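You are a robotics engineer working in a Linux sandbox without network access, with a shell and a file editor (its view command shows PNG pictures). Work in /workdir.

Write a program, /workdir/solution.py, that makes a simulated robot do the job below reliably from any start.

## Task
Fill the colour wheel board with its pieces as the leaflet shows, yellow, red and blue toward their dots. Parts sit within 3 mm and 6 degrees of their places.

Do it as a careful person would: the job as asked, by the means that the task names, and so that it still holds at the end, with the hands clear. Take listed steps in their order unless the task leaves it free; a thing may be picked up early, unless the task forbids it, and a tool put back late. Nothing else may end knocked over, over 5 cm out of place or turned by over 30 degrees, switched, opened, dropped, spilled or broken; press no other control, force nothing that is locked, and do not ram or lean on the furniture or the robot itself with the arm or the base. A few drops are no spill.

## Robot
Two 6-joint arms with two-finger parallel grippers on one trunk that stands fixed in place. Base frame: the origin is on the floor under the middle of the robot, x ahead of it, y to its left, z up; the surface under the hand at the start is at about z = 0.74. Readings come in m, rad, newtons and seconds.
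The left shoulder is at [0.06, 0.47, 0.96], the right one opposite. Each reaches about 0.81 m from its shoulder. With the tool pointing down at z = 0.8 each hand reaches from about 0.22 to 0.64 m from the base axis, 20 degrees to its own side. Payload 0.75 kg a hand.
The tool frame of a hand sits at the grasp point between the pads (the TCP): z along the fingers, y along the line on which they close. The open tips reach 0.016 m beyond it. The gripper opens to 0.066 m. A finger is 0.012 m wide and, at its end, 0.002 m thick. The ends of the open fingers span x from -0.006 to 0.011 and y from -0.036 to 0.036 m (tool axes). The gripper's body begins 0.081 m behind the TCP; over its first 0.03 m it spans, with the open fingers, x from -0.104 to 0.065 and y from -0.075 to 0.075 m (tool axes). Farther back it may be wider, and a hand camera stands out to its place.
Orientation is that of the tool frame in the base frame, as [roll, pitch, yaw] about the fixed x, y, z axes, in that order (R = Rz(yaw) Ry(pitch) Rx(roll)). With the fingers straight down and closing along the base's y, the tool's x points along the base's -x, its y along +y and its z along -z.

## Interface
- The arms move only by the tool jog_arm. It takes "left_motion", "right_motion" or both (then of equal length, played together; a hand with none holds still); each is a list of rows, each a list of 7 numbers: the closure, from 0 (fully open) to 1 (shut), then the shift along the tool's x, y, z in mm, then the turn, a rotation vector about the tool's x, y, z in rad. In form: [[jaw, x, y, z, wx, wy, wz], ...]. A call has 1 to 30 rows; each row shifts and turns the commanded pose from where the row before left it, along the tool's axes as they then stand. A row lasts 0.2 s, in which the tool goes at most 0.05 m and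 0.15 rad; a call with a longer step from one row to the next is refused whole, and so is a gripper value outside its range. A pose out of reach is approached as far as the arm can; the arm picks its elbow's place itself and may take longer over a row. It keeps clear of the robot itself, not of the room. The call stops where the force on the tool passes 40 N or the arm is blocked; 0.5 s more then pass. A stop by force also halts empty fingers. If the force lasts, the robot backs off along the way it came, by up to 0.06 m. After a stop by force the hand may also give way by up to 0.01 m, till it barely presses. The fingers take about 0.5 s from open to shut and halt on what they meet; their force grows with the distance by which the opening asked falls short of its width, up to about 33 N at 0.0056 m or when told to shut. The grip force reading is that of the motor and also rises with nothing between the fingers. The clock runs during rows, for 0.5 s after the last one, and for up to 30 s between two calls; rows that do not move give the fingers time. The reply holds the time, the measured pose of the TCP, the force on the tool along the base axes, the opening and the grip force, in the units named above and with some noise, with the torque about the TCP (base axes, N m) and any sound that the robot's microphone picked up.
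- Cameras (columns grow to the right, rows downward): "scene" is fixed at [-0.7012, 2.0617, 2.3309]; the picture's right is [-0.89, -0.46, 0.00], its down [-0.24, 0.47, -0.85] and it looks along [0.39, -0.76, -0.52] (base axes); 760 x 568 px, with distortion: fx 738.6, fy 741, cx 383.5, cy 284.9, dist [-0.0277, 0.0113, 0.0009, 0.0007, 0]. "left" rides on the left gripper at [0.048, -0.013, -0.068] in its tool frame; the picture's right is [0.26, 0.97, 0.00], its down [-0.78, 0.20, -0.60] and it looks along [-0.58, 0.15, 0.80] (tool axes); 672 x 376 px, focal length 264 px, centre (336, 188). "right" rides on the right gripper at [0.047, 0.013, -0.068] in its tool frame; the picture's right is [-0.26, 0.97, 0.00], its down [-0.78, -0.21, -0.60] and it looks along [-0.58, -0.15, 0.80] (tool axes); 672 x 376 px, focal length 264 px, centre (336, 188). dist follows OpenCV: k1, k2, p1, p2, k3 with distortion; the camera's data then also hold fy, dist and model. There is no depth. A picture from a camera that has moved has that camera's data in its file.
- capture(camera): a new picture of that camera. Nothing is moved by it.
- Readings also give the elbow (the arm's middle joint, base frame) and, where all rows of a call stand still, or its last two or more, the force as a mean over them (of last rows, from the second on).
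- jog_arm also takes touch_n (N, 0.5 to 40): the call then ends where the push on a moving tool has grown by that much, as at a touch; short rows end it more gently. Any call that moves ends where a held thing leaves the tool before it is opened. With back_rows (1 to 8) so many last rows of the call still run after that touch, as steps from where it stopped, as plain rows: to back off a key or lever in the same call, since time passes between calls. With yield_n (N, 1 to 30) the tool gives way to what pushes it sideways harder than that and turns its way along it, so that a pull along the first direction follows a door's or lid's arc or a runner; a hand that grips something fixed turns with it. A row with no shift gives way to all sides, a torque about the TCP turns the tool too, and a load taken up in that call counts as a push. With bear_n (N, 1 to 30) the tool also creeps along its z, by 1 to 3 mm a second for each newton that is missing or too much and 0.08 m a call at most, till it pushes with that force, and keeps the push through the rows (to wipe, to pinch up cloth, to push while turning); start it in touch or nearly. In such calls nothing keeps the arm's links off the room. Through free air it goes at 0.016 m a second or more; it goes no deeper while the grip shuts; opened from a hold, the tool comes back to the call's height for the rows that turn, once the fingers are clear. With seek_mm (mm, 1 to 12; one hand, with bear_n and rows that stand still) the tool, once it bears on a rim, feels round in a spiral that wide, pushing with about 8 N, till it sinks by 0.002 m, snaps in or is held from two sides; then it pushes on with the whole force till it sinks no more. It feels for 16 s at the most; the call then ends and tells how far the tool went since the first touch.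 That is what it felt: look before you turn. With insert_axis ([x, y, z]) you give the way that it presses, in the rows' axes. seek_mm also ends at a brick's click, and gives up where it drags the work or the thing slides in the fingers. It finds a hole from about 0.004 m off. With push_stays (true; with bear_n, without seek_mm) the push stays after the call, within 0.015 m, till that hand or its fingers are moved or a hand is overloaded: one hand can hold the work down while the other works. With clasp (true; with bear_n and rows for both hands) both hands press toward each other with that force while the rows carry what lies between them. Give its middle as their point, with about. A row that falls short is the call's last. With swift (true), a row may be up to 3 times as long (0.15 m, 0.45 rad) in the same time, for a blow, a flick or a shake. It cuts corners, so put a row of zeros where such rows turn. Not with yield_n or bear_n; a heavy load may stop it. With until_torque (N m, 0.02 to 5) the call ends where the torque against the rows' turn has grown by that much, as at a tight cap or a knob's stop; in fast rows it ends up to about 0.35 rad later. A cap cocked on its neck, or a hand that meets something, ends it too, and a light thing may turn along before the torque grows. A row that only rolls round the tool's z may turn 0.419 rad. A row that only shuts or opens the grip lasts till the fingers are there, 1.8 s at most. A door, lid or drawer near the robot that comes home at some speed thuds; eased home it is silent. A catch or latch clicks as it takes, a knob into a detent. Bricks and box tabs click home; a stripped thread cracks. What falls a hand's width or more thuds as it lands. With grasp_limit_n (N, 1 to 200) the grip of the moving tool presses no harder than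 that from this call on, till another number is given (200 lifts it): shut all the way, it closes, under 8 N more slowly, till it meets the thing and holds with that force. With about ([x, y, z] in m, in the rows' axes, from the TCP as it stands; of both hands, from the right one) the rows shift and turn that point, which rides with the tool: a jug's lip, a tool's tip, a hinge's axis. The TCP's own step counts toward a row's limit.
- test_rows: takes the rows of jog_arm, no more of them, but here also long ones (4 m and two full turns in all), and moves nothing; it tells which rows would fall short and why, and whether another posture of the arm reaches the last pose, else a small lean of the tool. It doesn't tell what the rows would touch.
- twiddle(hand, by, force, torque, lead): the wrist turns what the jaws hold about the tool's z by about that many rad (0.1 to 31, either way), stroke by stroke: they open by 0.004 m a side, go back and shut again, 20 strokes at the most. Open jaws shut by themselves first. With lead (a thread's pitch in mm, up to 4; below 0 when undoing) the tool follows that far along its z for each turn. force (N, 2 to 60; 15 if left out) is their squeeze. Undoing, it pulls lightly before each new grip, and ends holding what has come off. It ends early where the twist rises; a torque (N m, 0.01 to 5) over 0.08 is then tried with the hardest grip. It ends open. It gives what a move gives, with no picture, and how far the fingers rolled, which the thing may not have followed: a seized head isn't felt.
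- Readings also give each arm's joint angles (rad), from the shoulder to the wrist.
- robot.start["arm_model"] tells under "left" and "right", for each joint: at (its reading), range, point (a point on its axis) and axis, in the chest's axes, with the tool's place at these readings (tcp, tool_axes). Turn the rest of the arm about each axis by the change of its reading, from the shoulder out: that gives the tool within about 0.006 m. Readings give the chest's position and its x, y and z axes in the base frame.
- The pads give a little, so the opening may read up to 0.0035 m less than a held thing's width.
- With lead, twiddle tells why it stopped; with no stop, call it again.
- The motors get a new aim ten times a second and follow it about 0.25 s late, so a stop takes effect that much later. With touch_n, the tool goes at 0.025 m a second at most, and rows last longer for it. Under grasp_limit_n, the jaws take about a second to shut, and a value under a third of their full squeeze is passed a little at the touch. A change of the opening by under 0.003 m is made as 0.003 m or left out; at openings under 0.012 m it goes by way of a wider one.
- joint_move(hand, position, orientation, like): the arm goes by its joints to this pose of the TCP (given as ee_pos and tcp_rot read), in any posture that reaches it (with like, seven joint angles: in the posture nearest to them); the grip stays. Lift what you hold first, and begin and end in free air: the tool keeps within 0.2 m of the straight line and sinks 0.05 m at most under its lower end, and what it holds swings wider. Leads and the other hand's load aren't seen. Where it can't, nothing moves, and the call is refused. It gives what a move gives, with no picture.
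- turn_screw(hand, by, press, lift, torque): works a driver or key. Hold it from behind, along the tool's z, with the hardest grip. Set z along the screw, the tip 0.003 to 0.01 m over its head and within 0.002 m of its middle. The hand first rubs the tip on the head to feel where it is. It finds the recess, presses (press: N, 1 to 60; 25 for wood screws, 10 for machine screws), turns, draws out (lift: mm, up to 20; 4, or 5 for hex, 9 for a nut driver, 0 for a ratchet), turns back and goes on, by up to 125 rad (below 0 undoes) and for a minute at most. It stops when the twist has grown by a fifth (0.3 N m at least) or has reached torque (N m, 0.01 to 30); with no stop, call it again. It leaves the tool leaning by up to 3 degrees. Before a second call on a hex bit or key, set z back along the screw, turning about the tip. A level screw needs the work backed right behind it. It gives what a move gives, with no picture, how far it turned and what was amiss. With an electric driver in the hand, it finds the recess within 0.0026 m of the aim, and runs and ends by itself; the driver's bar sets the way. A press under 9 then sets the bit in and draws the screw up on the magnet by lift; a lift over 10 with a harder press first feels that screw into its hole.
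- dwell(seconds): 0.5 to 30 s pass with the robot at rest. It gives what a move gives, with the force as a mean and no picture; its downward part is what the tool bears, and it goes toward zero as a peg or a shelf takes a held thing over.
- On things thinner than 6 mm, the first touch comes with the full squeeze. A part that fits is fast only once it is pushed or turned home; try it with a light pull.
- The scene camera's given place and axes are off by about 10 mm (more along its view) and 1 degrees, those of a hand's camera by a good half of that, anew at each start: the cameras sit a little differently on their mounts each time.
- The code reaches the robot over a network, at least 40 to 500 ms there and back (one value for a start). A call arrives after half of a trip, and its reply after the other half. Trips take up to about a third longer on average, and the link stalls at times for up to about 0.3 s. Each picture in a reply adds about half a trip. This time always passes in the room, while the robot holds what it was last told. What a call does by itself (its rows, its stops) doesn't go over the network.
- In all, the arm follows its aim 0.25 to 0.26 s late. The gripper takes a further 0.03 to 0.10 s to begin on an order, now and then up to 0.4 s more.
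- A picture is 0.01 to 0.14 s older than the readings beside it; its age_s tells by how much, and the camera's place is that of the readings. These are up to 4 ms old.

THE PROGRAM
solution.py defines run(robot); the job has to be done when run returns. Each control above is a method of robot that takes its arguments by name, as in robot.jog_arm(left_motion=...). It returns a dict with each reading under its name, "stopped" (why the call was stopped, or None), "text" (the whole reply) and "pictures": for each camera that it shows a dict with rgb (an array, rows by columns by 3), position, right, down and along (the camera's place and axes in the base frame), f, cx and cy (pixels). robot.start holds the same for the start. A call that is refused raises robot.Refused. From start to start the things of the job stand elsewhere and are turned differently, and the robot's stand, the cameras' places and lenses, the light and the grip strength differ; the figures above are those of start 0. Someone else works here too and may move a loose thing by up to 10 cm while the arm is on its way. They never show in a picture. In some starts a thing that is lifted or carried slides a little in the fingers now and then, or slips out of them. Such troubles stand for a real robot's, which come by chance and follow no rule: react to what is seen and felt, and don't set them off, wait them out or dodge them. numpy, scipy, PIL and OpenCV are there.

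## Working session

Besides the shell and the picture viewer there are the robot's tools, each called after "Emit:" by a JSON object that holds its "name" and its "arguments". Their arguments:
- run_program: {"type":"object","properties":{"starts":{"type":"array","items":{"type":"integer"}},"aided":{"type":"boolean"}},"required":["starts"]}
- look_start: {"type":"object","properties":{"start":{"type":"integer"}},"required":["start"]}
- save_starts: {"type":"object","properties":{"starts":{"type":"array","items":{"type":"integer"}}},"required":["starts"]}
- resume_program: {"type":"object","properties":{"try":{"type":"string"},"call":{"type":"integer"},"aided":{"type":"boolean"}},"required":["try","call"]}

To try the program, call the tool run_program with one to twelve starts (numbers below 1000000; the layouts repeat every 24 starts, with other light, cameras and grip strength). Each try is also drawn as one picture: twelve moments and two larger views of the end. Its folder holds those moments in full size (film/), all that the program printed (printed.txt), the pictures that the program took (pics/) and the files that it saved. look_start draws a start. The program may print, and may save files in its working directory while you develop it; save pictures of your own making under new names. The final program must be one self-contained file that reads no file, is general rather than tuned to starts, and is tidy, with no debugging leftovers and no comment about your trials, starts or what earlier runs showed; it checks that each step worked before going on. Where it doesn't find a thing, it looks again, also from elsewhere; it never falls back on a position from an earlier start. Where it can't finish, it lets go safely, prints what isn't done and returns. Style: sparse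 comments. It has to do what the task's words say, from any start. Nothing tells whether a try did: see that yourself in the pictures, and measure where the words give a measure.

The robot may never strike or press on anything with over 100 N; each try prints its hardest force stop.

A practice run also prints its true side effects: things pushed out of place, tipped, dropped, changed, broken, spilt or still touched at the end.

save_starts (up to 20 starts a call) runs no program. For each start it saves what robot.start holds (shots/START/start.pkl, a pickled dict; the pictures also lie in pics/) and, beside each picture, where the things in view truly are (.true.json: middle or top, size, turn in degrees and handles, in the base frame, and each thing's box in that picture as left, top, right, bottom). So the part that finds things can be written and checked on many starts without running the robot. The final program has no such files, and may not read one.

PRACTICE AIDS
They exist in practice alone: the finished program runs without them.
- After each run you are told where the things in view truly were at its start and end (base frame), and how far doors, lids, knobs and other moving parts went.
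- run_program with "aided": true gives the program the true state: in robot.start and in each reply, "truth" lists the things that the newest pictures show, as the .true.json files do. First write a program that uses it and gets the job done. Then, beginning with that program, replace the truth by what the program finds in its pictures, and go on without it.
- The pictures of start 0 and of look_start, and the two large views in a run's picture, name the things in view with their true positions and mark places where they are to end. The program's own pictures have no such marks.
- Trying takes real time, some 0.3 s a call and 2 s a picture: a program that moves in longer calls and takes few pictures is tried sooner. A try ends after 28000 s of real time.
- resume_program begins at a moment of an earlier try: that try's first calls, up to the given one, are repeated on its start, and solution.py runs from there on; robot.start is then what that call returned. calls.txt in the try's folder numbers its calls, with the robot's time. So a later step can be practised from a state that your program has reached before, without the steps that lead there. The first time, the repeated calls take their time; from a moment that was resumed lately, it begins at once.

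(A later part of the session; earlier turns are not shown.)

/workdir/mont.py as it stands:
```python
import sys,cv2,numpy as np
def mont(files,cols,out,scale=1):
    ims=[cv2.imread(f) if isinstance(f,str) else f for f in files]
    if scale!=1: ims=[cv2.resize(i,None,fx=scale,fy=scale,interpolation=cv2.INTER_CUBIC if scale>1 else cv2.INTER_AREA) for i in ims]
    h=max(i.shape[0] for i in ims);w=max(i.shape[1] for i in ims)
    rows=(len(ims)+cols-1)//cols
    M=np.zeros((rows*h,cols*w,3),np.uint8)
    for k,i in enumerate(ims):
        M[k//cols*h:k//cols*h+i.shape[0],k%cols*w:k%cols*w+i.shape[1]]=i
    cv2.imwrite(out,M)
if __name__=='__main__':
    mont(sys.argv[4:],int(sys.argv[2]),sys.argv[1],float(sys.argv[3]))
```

View /workdir/v/a.png

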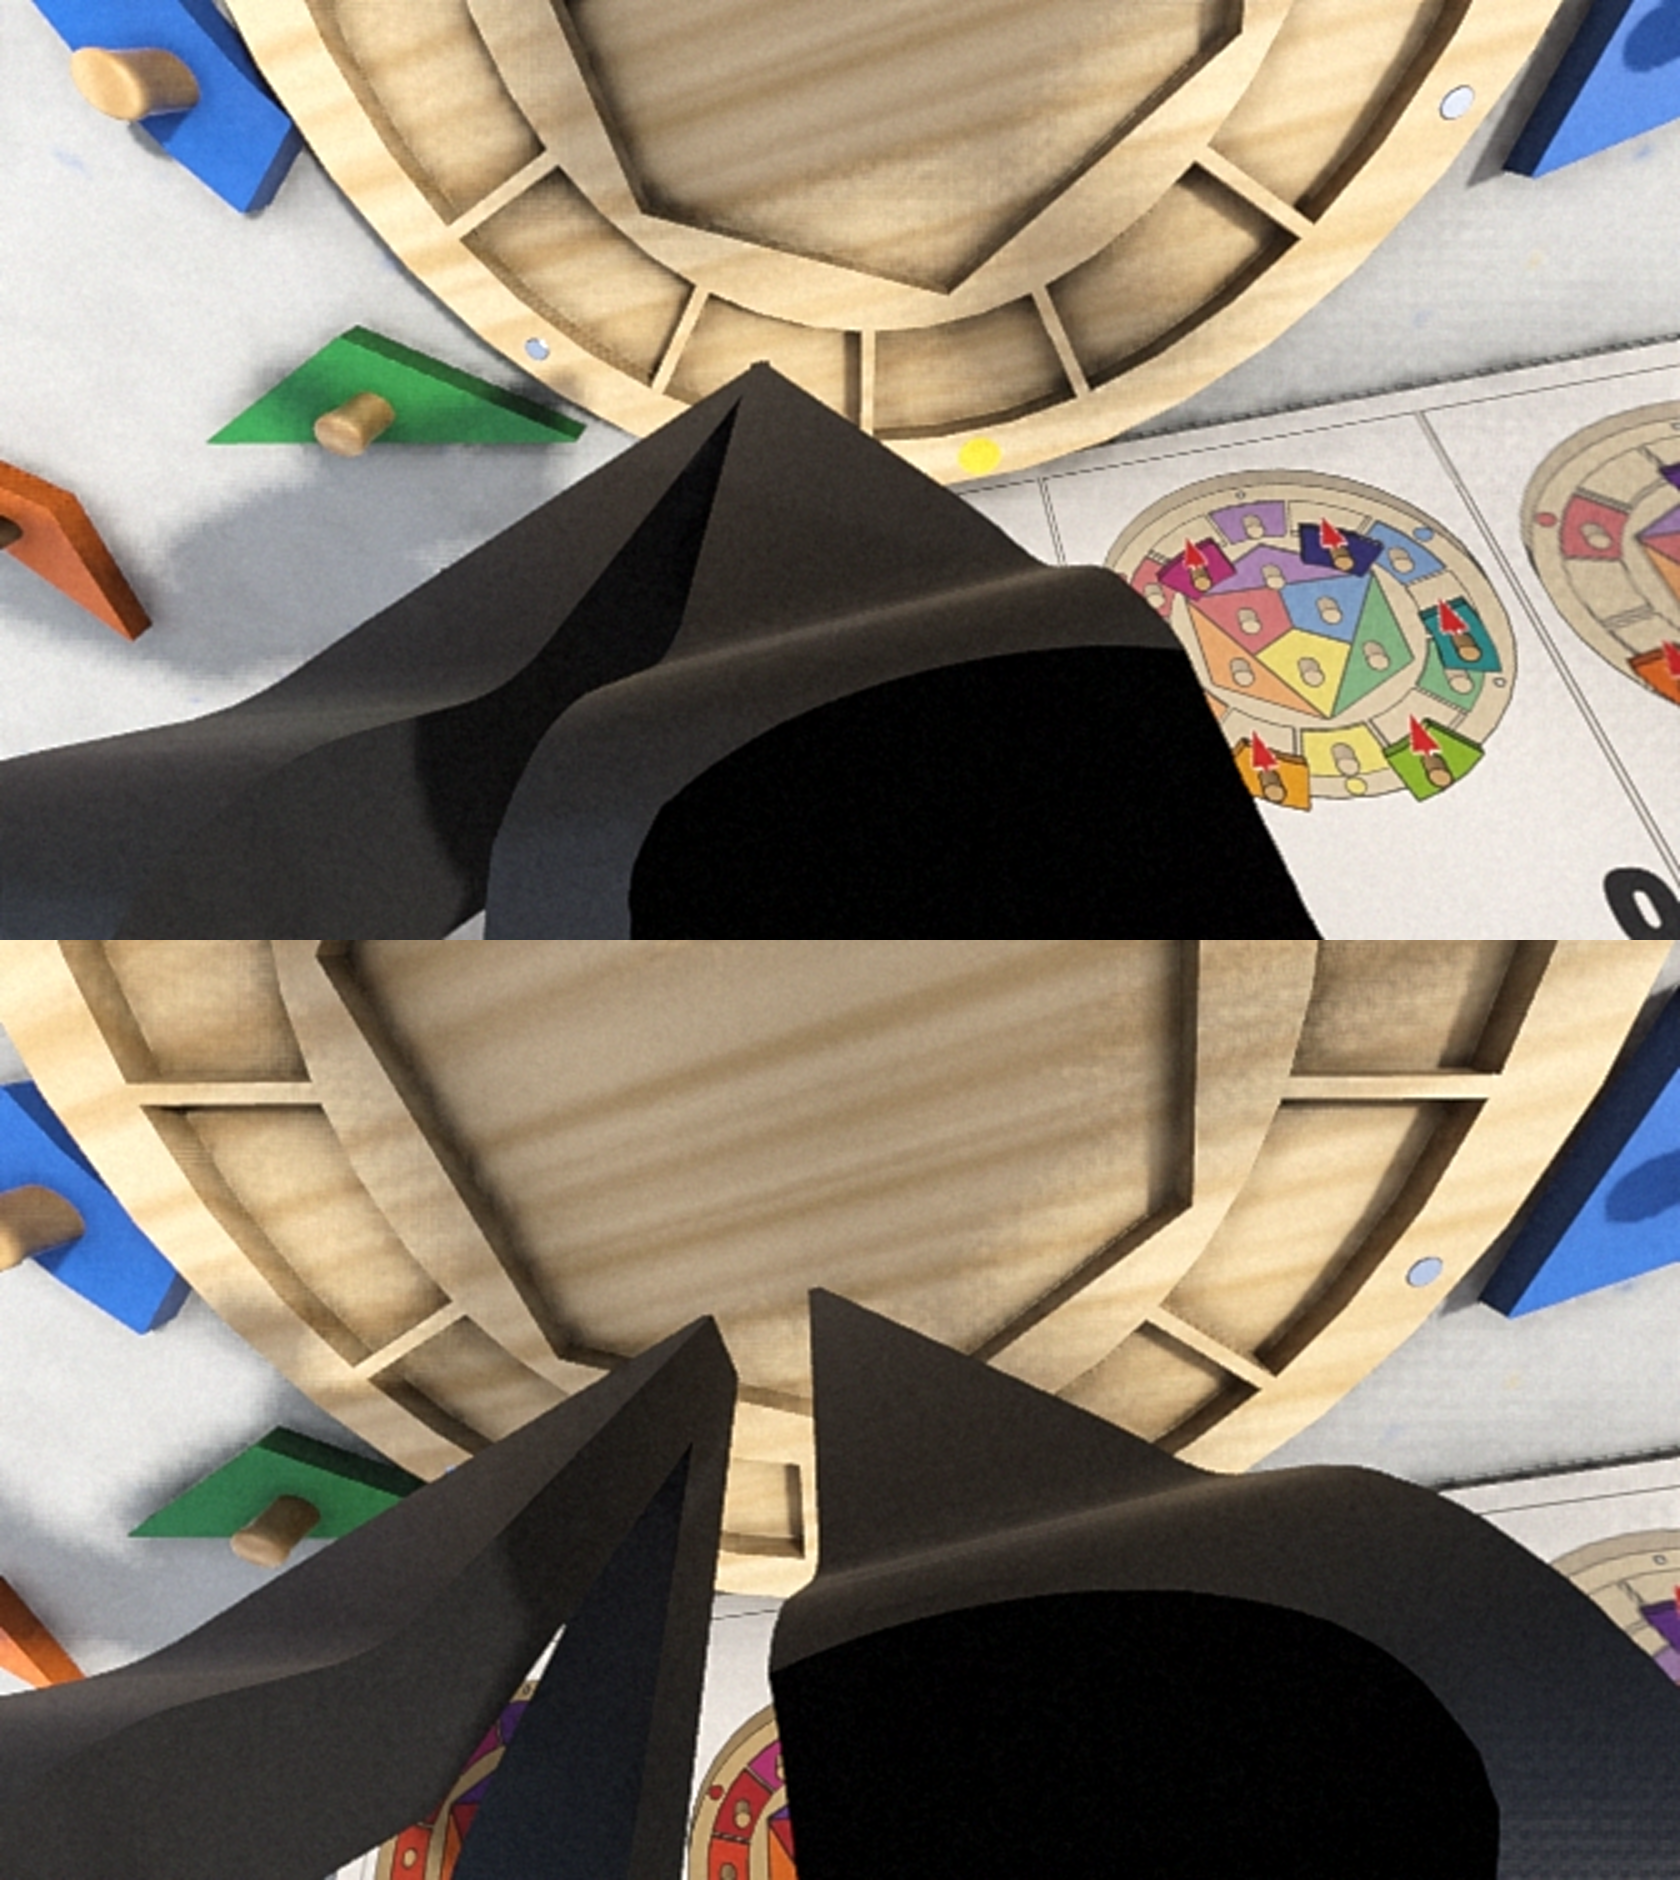

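View /workdir/v/b.png

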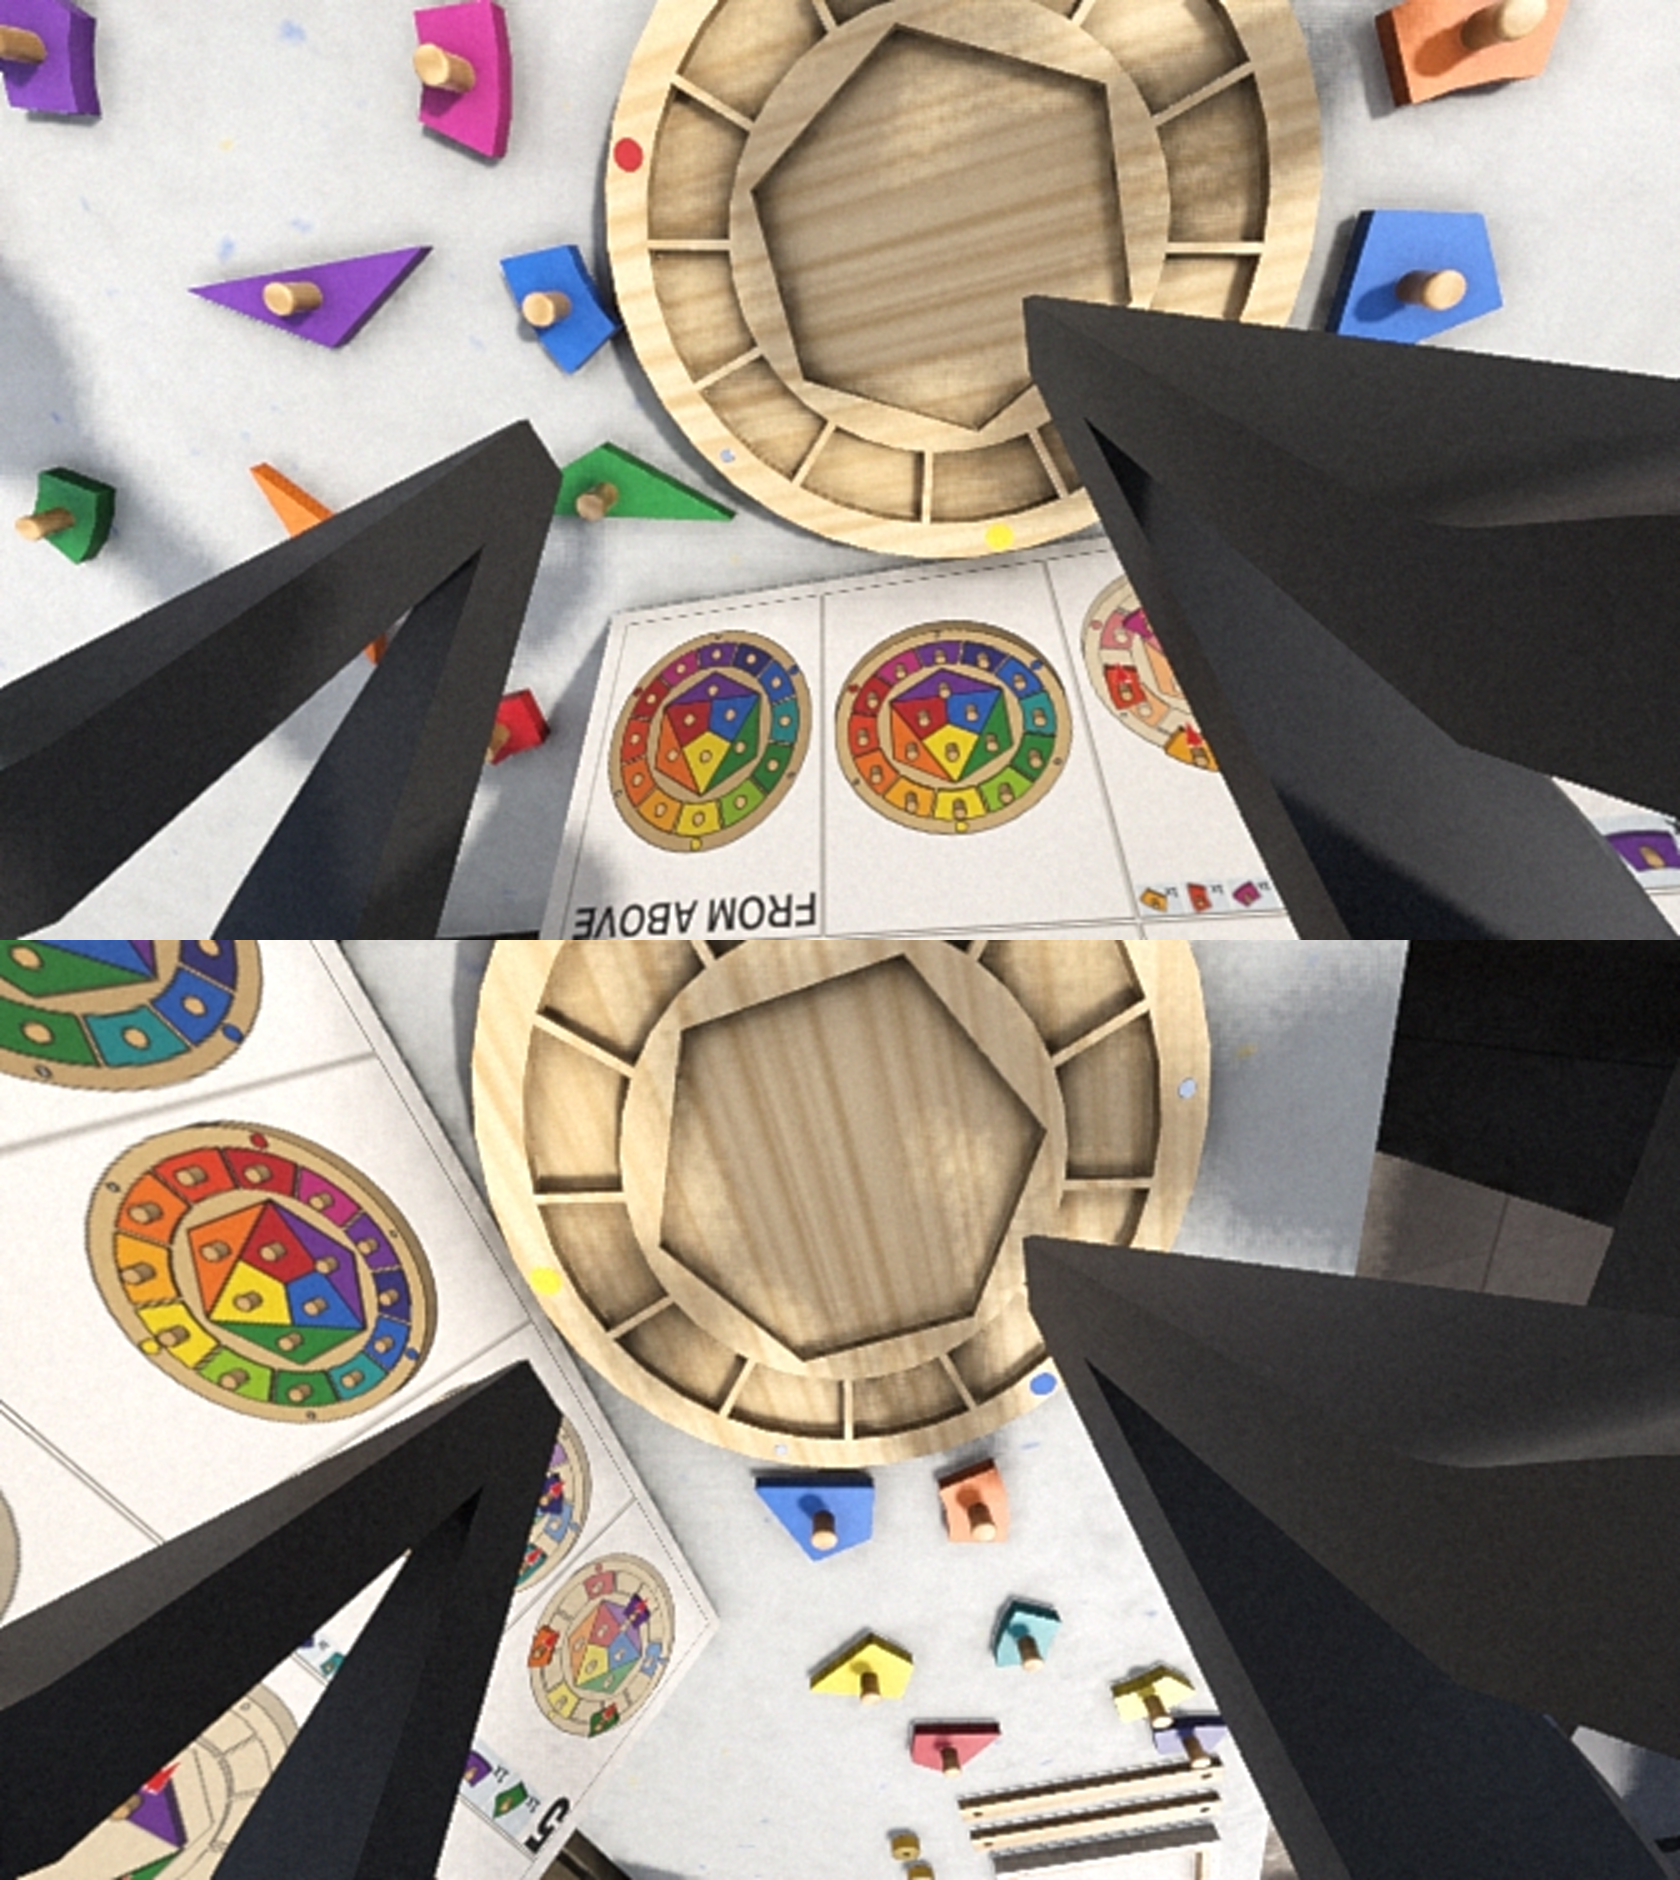

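```bash
cd /workdir; mkdir -p dev; cat > dev/geo0.py <<'E'
import numpy as np, pickle, cv2, json
from scipy.spatial.transform import Rotation as Rot
from scipy.optimize import least_squares
L=pickle.load(open('runs/004_start0/log.pkl','rb'))
caps=[r for t,r in L if t=='cap']
print(len(caps), caps[0]['truth'] if 0 else '', caps[0]['taken'])
def cam(p): return np.array(p['position']), np.stack([p['right'],p['down'],p['along']],1)
def back(p,uv,z):
    c,R=cam(p); d=R@np.array([(uv[0]-p['cx'])/p['f'],(uv[1]-p['cy'])/p['f'],1]); return c+d*(z-c[2])/d[2]
p=caps[6]['pictures']['right']
kn={'violet triangle':(282,299),'blue segment':(539,310),'magenta segment':(431,62),'blue kite':(1446,289),'green segment':(30,526),'green triangle':(590,505),'orange segment':(1522,12)}
for t in caps[6]['truth']: print(t)
for n,uv in kn.items(): print(n,back(p,np.array(uv)/2.5,0.765))
for uv in [(978,430),(803,378),(752,191),(896,23),(1106,85),(1000,538),(628,155),(607,220),(1320,150),(648,245),(730,245),(1168,248),(1262,248)]:
    print(uv,back(p,np.array(uv)/2.5,0.758))
E
python3 dev/geo0.py
```

```text
8  
{'name': 'yellow segment', 'centre': [0.341, 0.282, 0.752], 'size': [0.053, 0.033, 0.025], 'yaw': 23.0, 'tilt': 0, 'foot_top_z': [0.74, 0.765]}
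{'name': 'amber segment', 'centre': [0.29, 0.178, 0.753], 'size': [0.053, 0.033, 0.026], 'yaw': 89.0, 'tilt': 0, 'foot_top_z': [0.74, 0.766]}
{'name': 'orange segment', 'centre': [0.425, 0.08, 0.752], 'size': [0.053, 0.033, 0.025], 'yaw': 87.0, 'tilt': 0, 'foot_top_z': [0.74, 0.765]}
{'name': 'vermilion segment', 'centre': [0.315, -0.532, 0.753], 'size': [0.053, 0.033, 0.026], 'yaw': 128.0, 'tilt': 0, 'foot_top_z': [0.74, 0.766]}
{'name': 'red segment', 'centre': [0.633, -0.383, 0.752], 'size': [0.053, 0.033, 0.025], 'yaw': 105.0, 'tilt': 0, 'foot_top_z': [0.74, 0.765]}
{'name': 'magenta segment', 'centre': [0.339, -0.263, 0.753], 'size': [0.053, 0.033, 0.026], 'yaw': -25.0, 'tilt': 0, 'foot_top_z': [0.74, 0.766]}
{'name': 'violet segment', 'centre': [0.281, -0.434, 0.752], 'size': [0.053, 0.033, 0.025], 'yaw': 145.0, 'tilt': 0, 'foot_top_z': [0.74, 0.765]}
{'name': 'indigo segment', 'centre': [0.316, 0.343, 0.753], 'size': [0.053, 0.033, 0.026], 'yaw': 170.0, 'tilt': 0, 'foot_top_z': [0.74, 0.766]}
{'name': 'blue segment', 'centre': [0.428, -0.258, 0.752], 'size': [0.053, 0.033, 0.025], 'yaw': -168.0, 'tilt': 0, 'foot_top_z': [0.74, 0.765]}
{'name': 'turquoise segment', 'centre': [0.413, 0.196, 0.753], 'size': [0.053, 0.033, 0.026], 'yaw': -111.0, 'tilt': 0, 'foot_top_z': [0.74, 0.766]}
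{'name': 'green segment', 'centre': [0.462, -0.567, 0.752], 'size': [0.053, 0.033, 0.025], 'yaw': -51.0, 'tilt': 0, 'foot_top_z': [0.74, 0.765]}
{'name': 'lime segment', 'centre': [0.331, 0.029, 0.753], 'size': [0.053, 0.033, 0.026], 'yaw': 31.0, 'tilt': 0, 'foot_top_z': [0.74, 0.766]}
{'name': 'yellow kite', 'centre': [0.519, 0.2, 0.752], 'size': [0.061, 0.07, 0.025], 'yaw': -87.0, 'tilt': 0, 'foot_top_z': [0.74, 0.765]}
{'name': 'red kite', 'centre': [0.476, 0.3, 0.752], 'size': [0.061, 0.07, 0.025], 'yaw': 103.0, 'tilt': 0, 'foot_top_z': [0.74, 0.765]}
{'name': 'blue kite', 'centre': [0.506, 0.057, 0.752], 'size': [0.061, 0.07, 0.025], 'yaw': -137.0, 'tilt': 0, 'foot_top_z': [0.74, 0.765]}
{'name': 'orange triangle', 'centre': [0.519, -0.424, 0.752], 'size': [0.118, 0.035, 0.025], 'yaw': 4.0, 'tilt': 0, 'foot_top_z': [0.74, 0.765]}
violet triangle [ 0.40929506 -0.35721491  0.765     ]
blue segment [ 0.43963144 -0.25222569  0.765     ]
magenta segment [ 0.34907885 -0.255034    0.765     ]
blue kite [0.51407938 0.08285361 0.765     ]
green segment [ 0.47451404 -0.54654089  0.765     ]
green triangle [ 0.52532464 -0.26483136  0.765     ]
orange segment [0.43048571 0.09996457 0.765     ]
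(978, 430) [ 0.53167563 -0.08993534  0.758     ]
(803, 378) [ 0.4928536  -0.15646455  0.758     ]
(752, 191) [ 0.41841263 -0.15609255  0.758     ]
(896, 23) [ 0.37972465 -0.09148085  0.758     ]
(1106, 85) [ 0.41695572 -0.02486069  0.758     ]
(1000, 538) [ 0.58408715 -0.08929836  0.758     ]
(628, 155) [ 0.39455729 -0.1983639   0.758     ]
(607, 220) [ 0.41409486 -0.21491061  0.758     ]
(1320, 150) [0.45625527 0.04438788 0.758     ]
(648, 245) [ 0.42687692 -0.20223447  0.758     ]
(730, 245) [ 0.43492439 -0.1703147   0.758     ]
(1168, 248) [ 0.47678084 -0.00866774  0.758     ]
(1262, 248) [0.48507787 0.02428224 0.758     ]
```

```bash
cd /workdir; python3 -c "
import cv2
from mont import mont
a=cv2.imread('shots/5/pics/000_scene.png')[0:280,150:430]
b=cv2.imread('shots/7/pics/000_scene.png')[80:360,200:480]
c=cv2.imread('shots/10/pics/000_scene.png')[0:280,320:600]
d=cv2.imread('shots/22/pics/000_scene.png')
mont([a,b,c],3,'v/a.png',2.3)"; python3 mont.py v/b.png 3 0.8 shots/{13,14,15,16,17,18,19,21,22}/pics/000_scene.png
```

```text
(no output)
```

View /workdir/v/a.png

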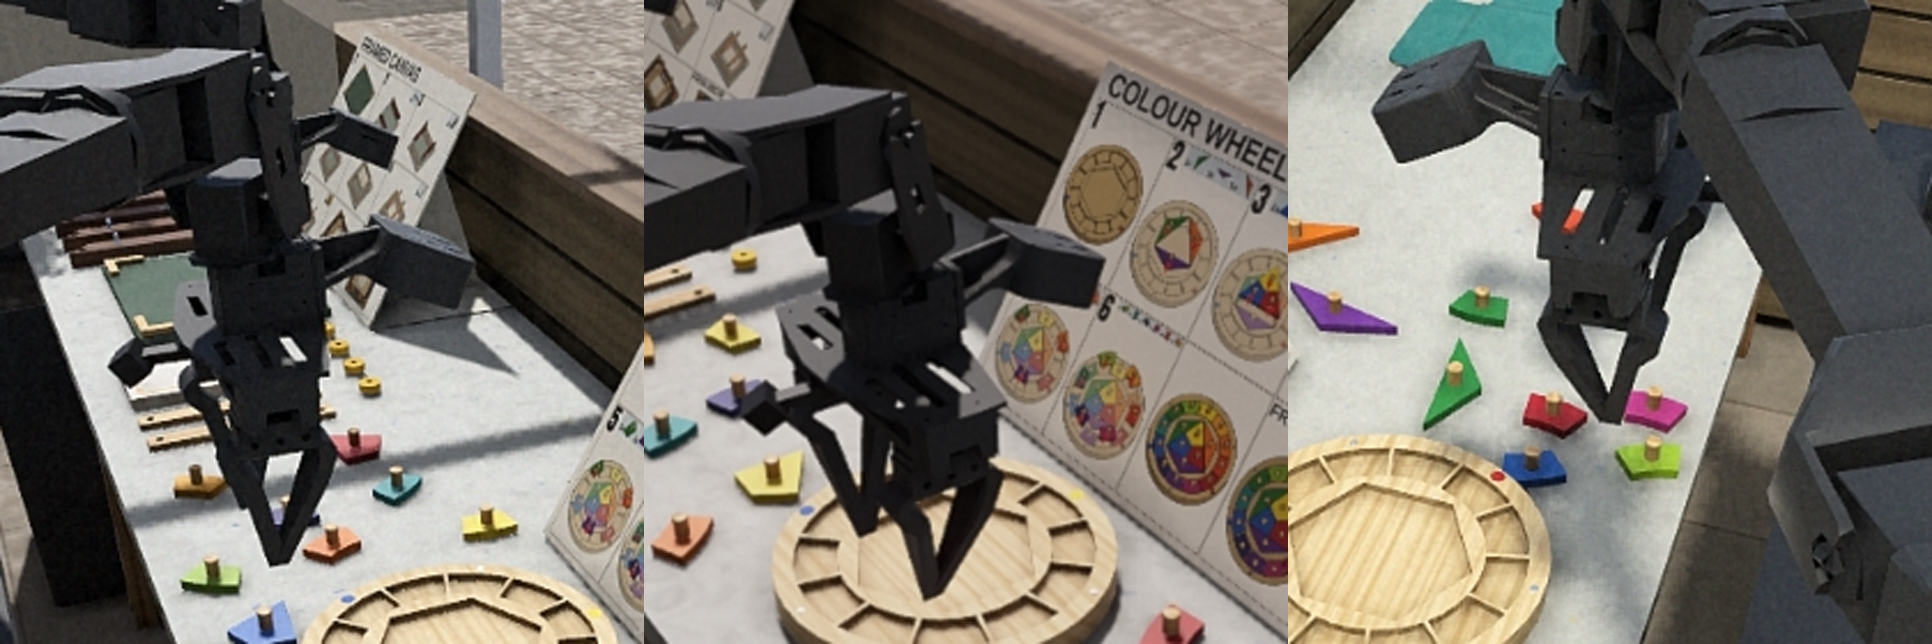

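View /workdir/v/b.png

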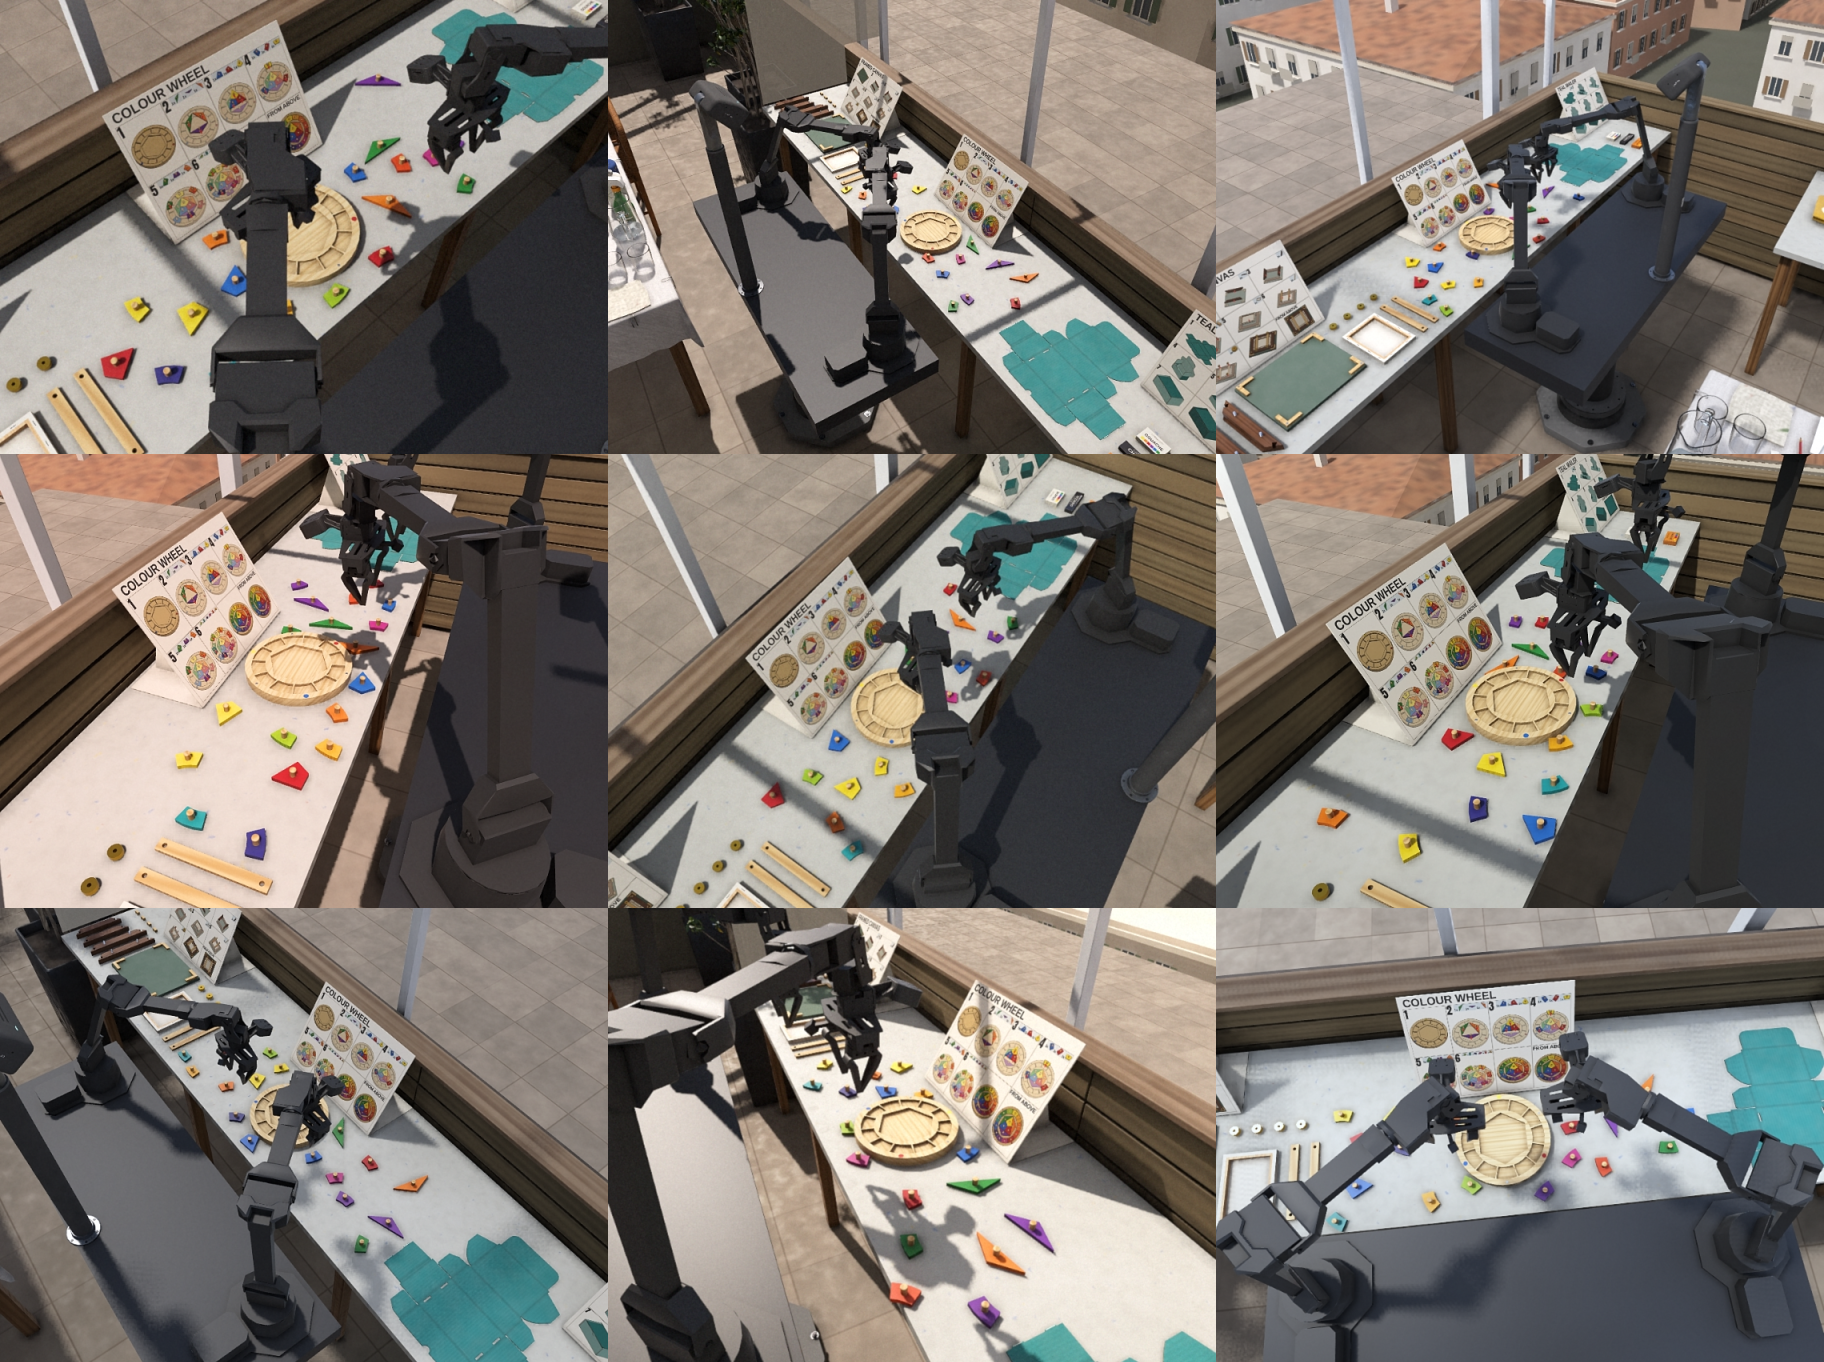

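```bash
cd /workdir; cat > dev/geo1.py <<'E'
import numpy as np, pickle, cv2, json
from scipy.spatial.transform import Rotation as Rot
from scipy.optimize import least_squares
from scipy.ndimage import map_coordinates, gaussian_filter
L=pickle.load(open('runs/004_start0/log.pkl','rb'))
caps=[r['pictures']['right'] for t,r in L if t=='cap']
def cam(p): return np.array(p['position']), np.stack([p['right'],p['down'],p['along']],1)
def model(g):
    Ro,r2,r1,w,Rh=g[:5]
    P=[];N=[];K=[]
    for a in np.radians(np.arange(0,360,2)+1):
        u=np.array([np.cos(a),np.sin(a)]); P.append(Ro*u);N.append(u);K.append(0)
    for k in range(12):
        c=np.radians(30*k)
        for d in np.radians(np.linspace(-12,12,13)):
            u=np.array([np.cos(c+d),np.sin(c+d)])
            P.append(r2*u);N.append(-u);K.append(1)
            P.append(r1*u);N.append(u);K.append(2)
        for s in(-1,1):
            a=c+s*np.radians(15);u=np.array([np.cos(a),np.sin(a)]);n=-s*np.array([-u[1],u[0]])
            for r in np.linspace(.084,.108,8):
                P.append(r*u+w*n);N.append(n);K.append(3)
    for k in range(6):
        a=np.radians(60*k+30);u=np.array([np.cos(a),np.sin(a)]);t=np.array([-u[1],u[0]])
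        for s in np.linspace(-.032,.032,20):
            P.append(u*Rh*np.cos(np.pi/6)+t*s);N.append(-u);K.append(4)
    z=lambda A:np.c_[np.array(A),np.zeros(len(A))]
    return z(P),z(N),np.array(K)
def proj(P,x,g):
    X=P@Rot.from_rotvec(x[:3]).as_matrix().T+x[3:]
    return X[:,:2]/X[:,2:]*g[5]+g[6:8]
g=np.array([.127,.113,.080,.0017,.073,264.3,335.5,187.5])
man={6:([(978,430),(803,378),(752,191),(896,23),(1106,85)],[0,-60,-120,180,120]),
7:([(660,305),(682,90),(905,14),(1047,190),(976,374),(805,421)],[0,-60,-120,180,120,60]),}
X={}
for i,(uv,an) in man.items():
    P=np.array([[.073*np.cos(np.radians(a)),.073*np.sin(np.radians(a)),0] for a in an])
    ok,rv,tv=cv2.solvePnP(P,np.array(uv)/2.5-.5,np.array([[264.3,0,335.5],[0,264.3,187.5],[0,0,1]]),None,flags=cv2.SOLVEPNP_IPPE)
    X[i]=np.r_[rv.ravel(),tv.ravel()]
c,R=cam(caps[6]); Rb=R@Rot.from_rotvec(X[6][:3]).as_matrix(); tb=c+R@X[6][3:]
for i in (0,1,2,3):
    c,R=cam(caps[i]); X[i]=np.r_[Rot.from_matrix(R.T@Rb).as_rotvec(),R.T@(tb-c)]
def match(i,g,rng):
    P,N,K=model(g); im=caps[i]['rgb'].astype(float); G=gaussian_filter(im[...,0],.6)
    W=gaussian_filter(im[...,0]-im[...,2],.6)
    uv=proj(P,X[i],g); t=proj(P+np.cross([0,0,1],N)*1e-4,X[i],g)-uv; n=np.c_[t[:,1],-t[:,0]]; n/=np.linalg.norm(n,axis=1)[:,None]
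    n*=np.sign(((proj(P+N*1e-4,X[i],g)-uv)*n).sum(1))[:,None]
    s=np.arange(-rng-.5,rng+.6,.25)
    q=uv[:,None]+s[None,:,None]*n[:,None]
    v=map_coordinates(G,[q[...,1],q[...,0]],order=1,cval=np.nan)
    v0=map_coordinates(W,[q[...,1],q[...,0]],order=1,cval=np.nan)
    dark=np.nan_to_num(v[:,0])<130
    v=np.where((K==0)[:,None],v0*2,v)
    d=np.nan_to_num(v[:,:-4]-v[:,4:]); j=d.argmax(1); ok=(d.max(1)>12)&np.isfinite(v).all(1)&~dark
    return uv+s[j+2][:,None]*n,n,ok
for it,rng in enumerate([10,8,6,5,4,3,3,2,2,2,2]):
    M={i:match(i,g,rng) for i in X}
    free=[0,2,3,4] if it>1 else []
    if it>7: free+=[6,7]
    def res(v):
        gg=g.copy();gg[free]=v[:len(free)];P,N,K=model(gg);out=[]
        for k,i in enumerate(X):
            m,n,ok=M[i]; out.append(((proj(P,v[len(free)+6*k:][:6],gg)-m)*n).sum(1)[ok])
        return np.concatenate(out)
    r=least_squares(res,np.r_[g[free],np.concatenate(list(X.values()))],loss='cauchy',f_scale=rng/5,x_scale='jac')
    g[free]=r.x[:len(free)]
    for k,i in enumerate(X): X[i]=r.x[len(free)+6*k:][:6]
    print(rng,np.round(g,5),len(r.fun),np.median(abs(r.fun)))
ims=[]
for i in X:
    c,R=cam(caps[i]); Rb=R@Rot.from_rotvec(X[i][:3]).as_matrix(); tb=c+R@X[i][3:]
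    print(i,np.round(tb,4),np.round(Rot.from_matrix(Rb).as_euler('xyz',degrees=True),2))
    im=cv2.resize(caps[i]['rgb'][...,::-1],None,fx=2.5,fy=2.5,interpolation=cv2.INTER_CUBIC)
    for u in proj(model(g)[0],X[i],g): cv2.circle(im,tuple(np.int32(((u+.5)*2.5-.5)*16)),20,(255,0,0),-1,cv2.LINE_AA,4)
    ims.append(im)
cv2.imwrite('v/a.png',np.vstack([ims[0],ims[5]]))
pickle.dump((g,X),open('dev/geo1.pkl','wb'))
E
python3 dev/geo1.py
```

```text
10 [1.270e-01 1.130e-01 8.000e-02 1.700e-03 7.300e-02 2.643e+02 3.355e+02
 1.875e+02] 1793 0.6610379635498855
8 [1.270e-01 1.130e-01 8.000e-02 1.700e-03 7.300e-02 2.643e+02 3.355e+02
 1.875e+02] 2090 0.5679603692245017
6 [1.2953e-01 1.1300e-01 8.0540e-02 1.7200e-03 7.4010e-02 2.6430e+02
 3.3550e+02 1.8750e+02] 2049 0.19790737677754666
5 [1.2955e-01 1.1300e-01 8.0550e-02 1.7000e-03 7.4010e-02 2.6430e+02
 3.3550e+02 1.8750e+02] 2084 0.23451778442481877
4 [1.2953e-01 1.1300e-01 8.0540e-02 1.6900e-03 7.4010e-02 2.6430e+02
 3.3550e+02 1.8750e+02] 2162 0.2414996925903887
3 [1.2955e-01 1.1300e-01 8.0550e-02 1.7000e-03 7.4010e-02 2.6430e+02
 3.3550e+02 1.8750e+02] 2311 0.2374054804211419
3 [1.2953e-01 1.1300e-01 8.0540e-02 1.7000e-03 7.4000e-02 2.6430e+02
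 3.3550e+02 1.8750e+02] 2309 0.24354955277418816
2 [1.2955e-01 1.1300e-01 8.0550e-02 1.7100e-03 7.4010e-02 2.6430e+02
 3.3550e+02 1.8750e+02] 2317 0.24122530370572717
2 [1.2954000e-01 1.1300000e-01 8.0550000e-02 1.7100000e-03 7.4000000e-02
 2.6430000e+02 3.3552956e+02 1.8755349e+02] 2316 0.24234420912211116
2 [1.2955000e-01 1.1300000e-01 8.0550000e-02 1.7100000e-03 7.4000000e-02
 2.6430000e+02 3.3550049e+02 1.8749215e+02] 2315 0.24371696513923546
2 [1.2953000e-01 1.1300000e-01 8.0550000e-02 1.7100000e-03 7.4000000e-02
 2.6430000e+02 3.3555074e+02 1.8750658e+02] 2315 0.24526037219218255
6 [ 0.4548 -0.0914  0.7664] [ 1.77 -2.21  0.54]
7 [ 0.4564 -0.0915  0.7638] [ 1.57 -1.61  0.86]
0 [ 0.4466 -0.0979  0.7632] [ 1.18 -1.81  0.93]
1 [ 0.4457 -0.0994  0.7624] [ 0.99 -1.83  0.91]
2 [ 0.4434 -0.101   0.7649] [ 1.18 -1.64  0.82]
3 [ 0.4628 -0.075   0.7599] [-8.1   2.24 -4.94]
```

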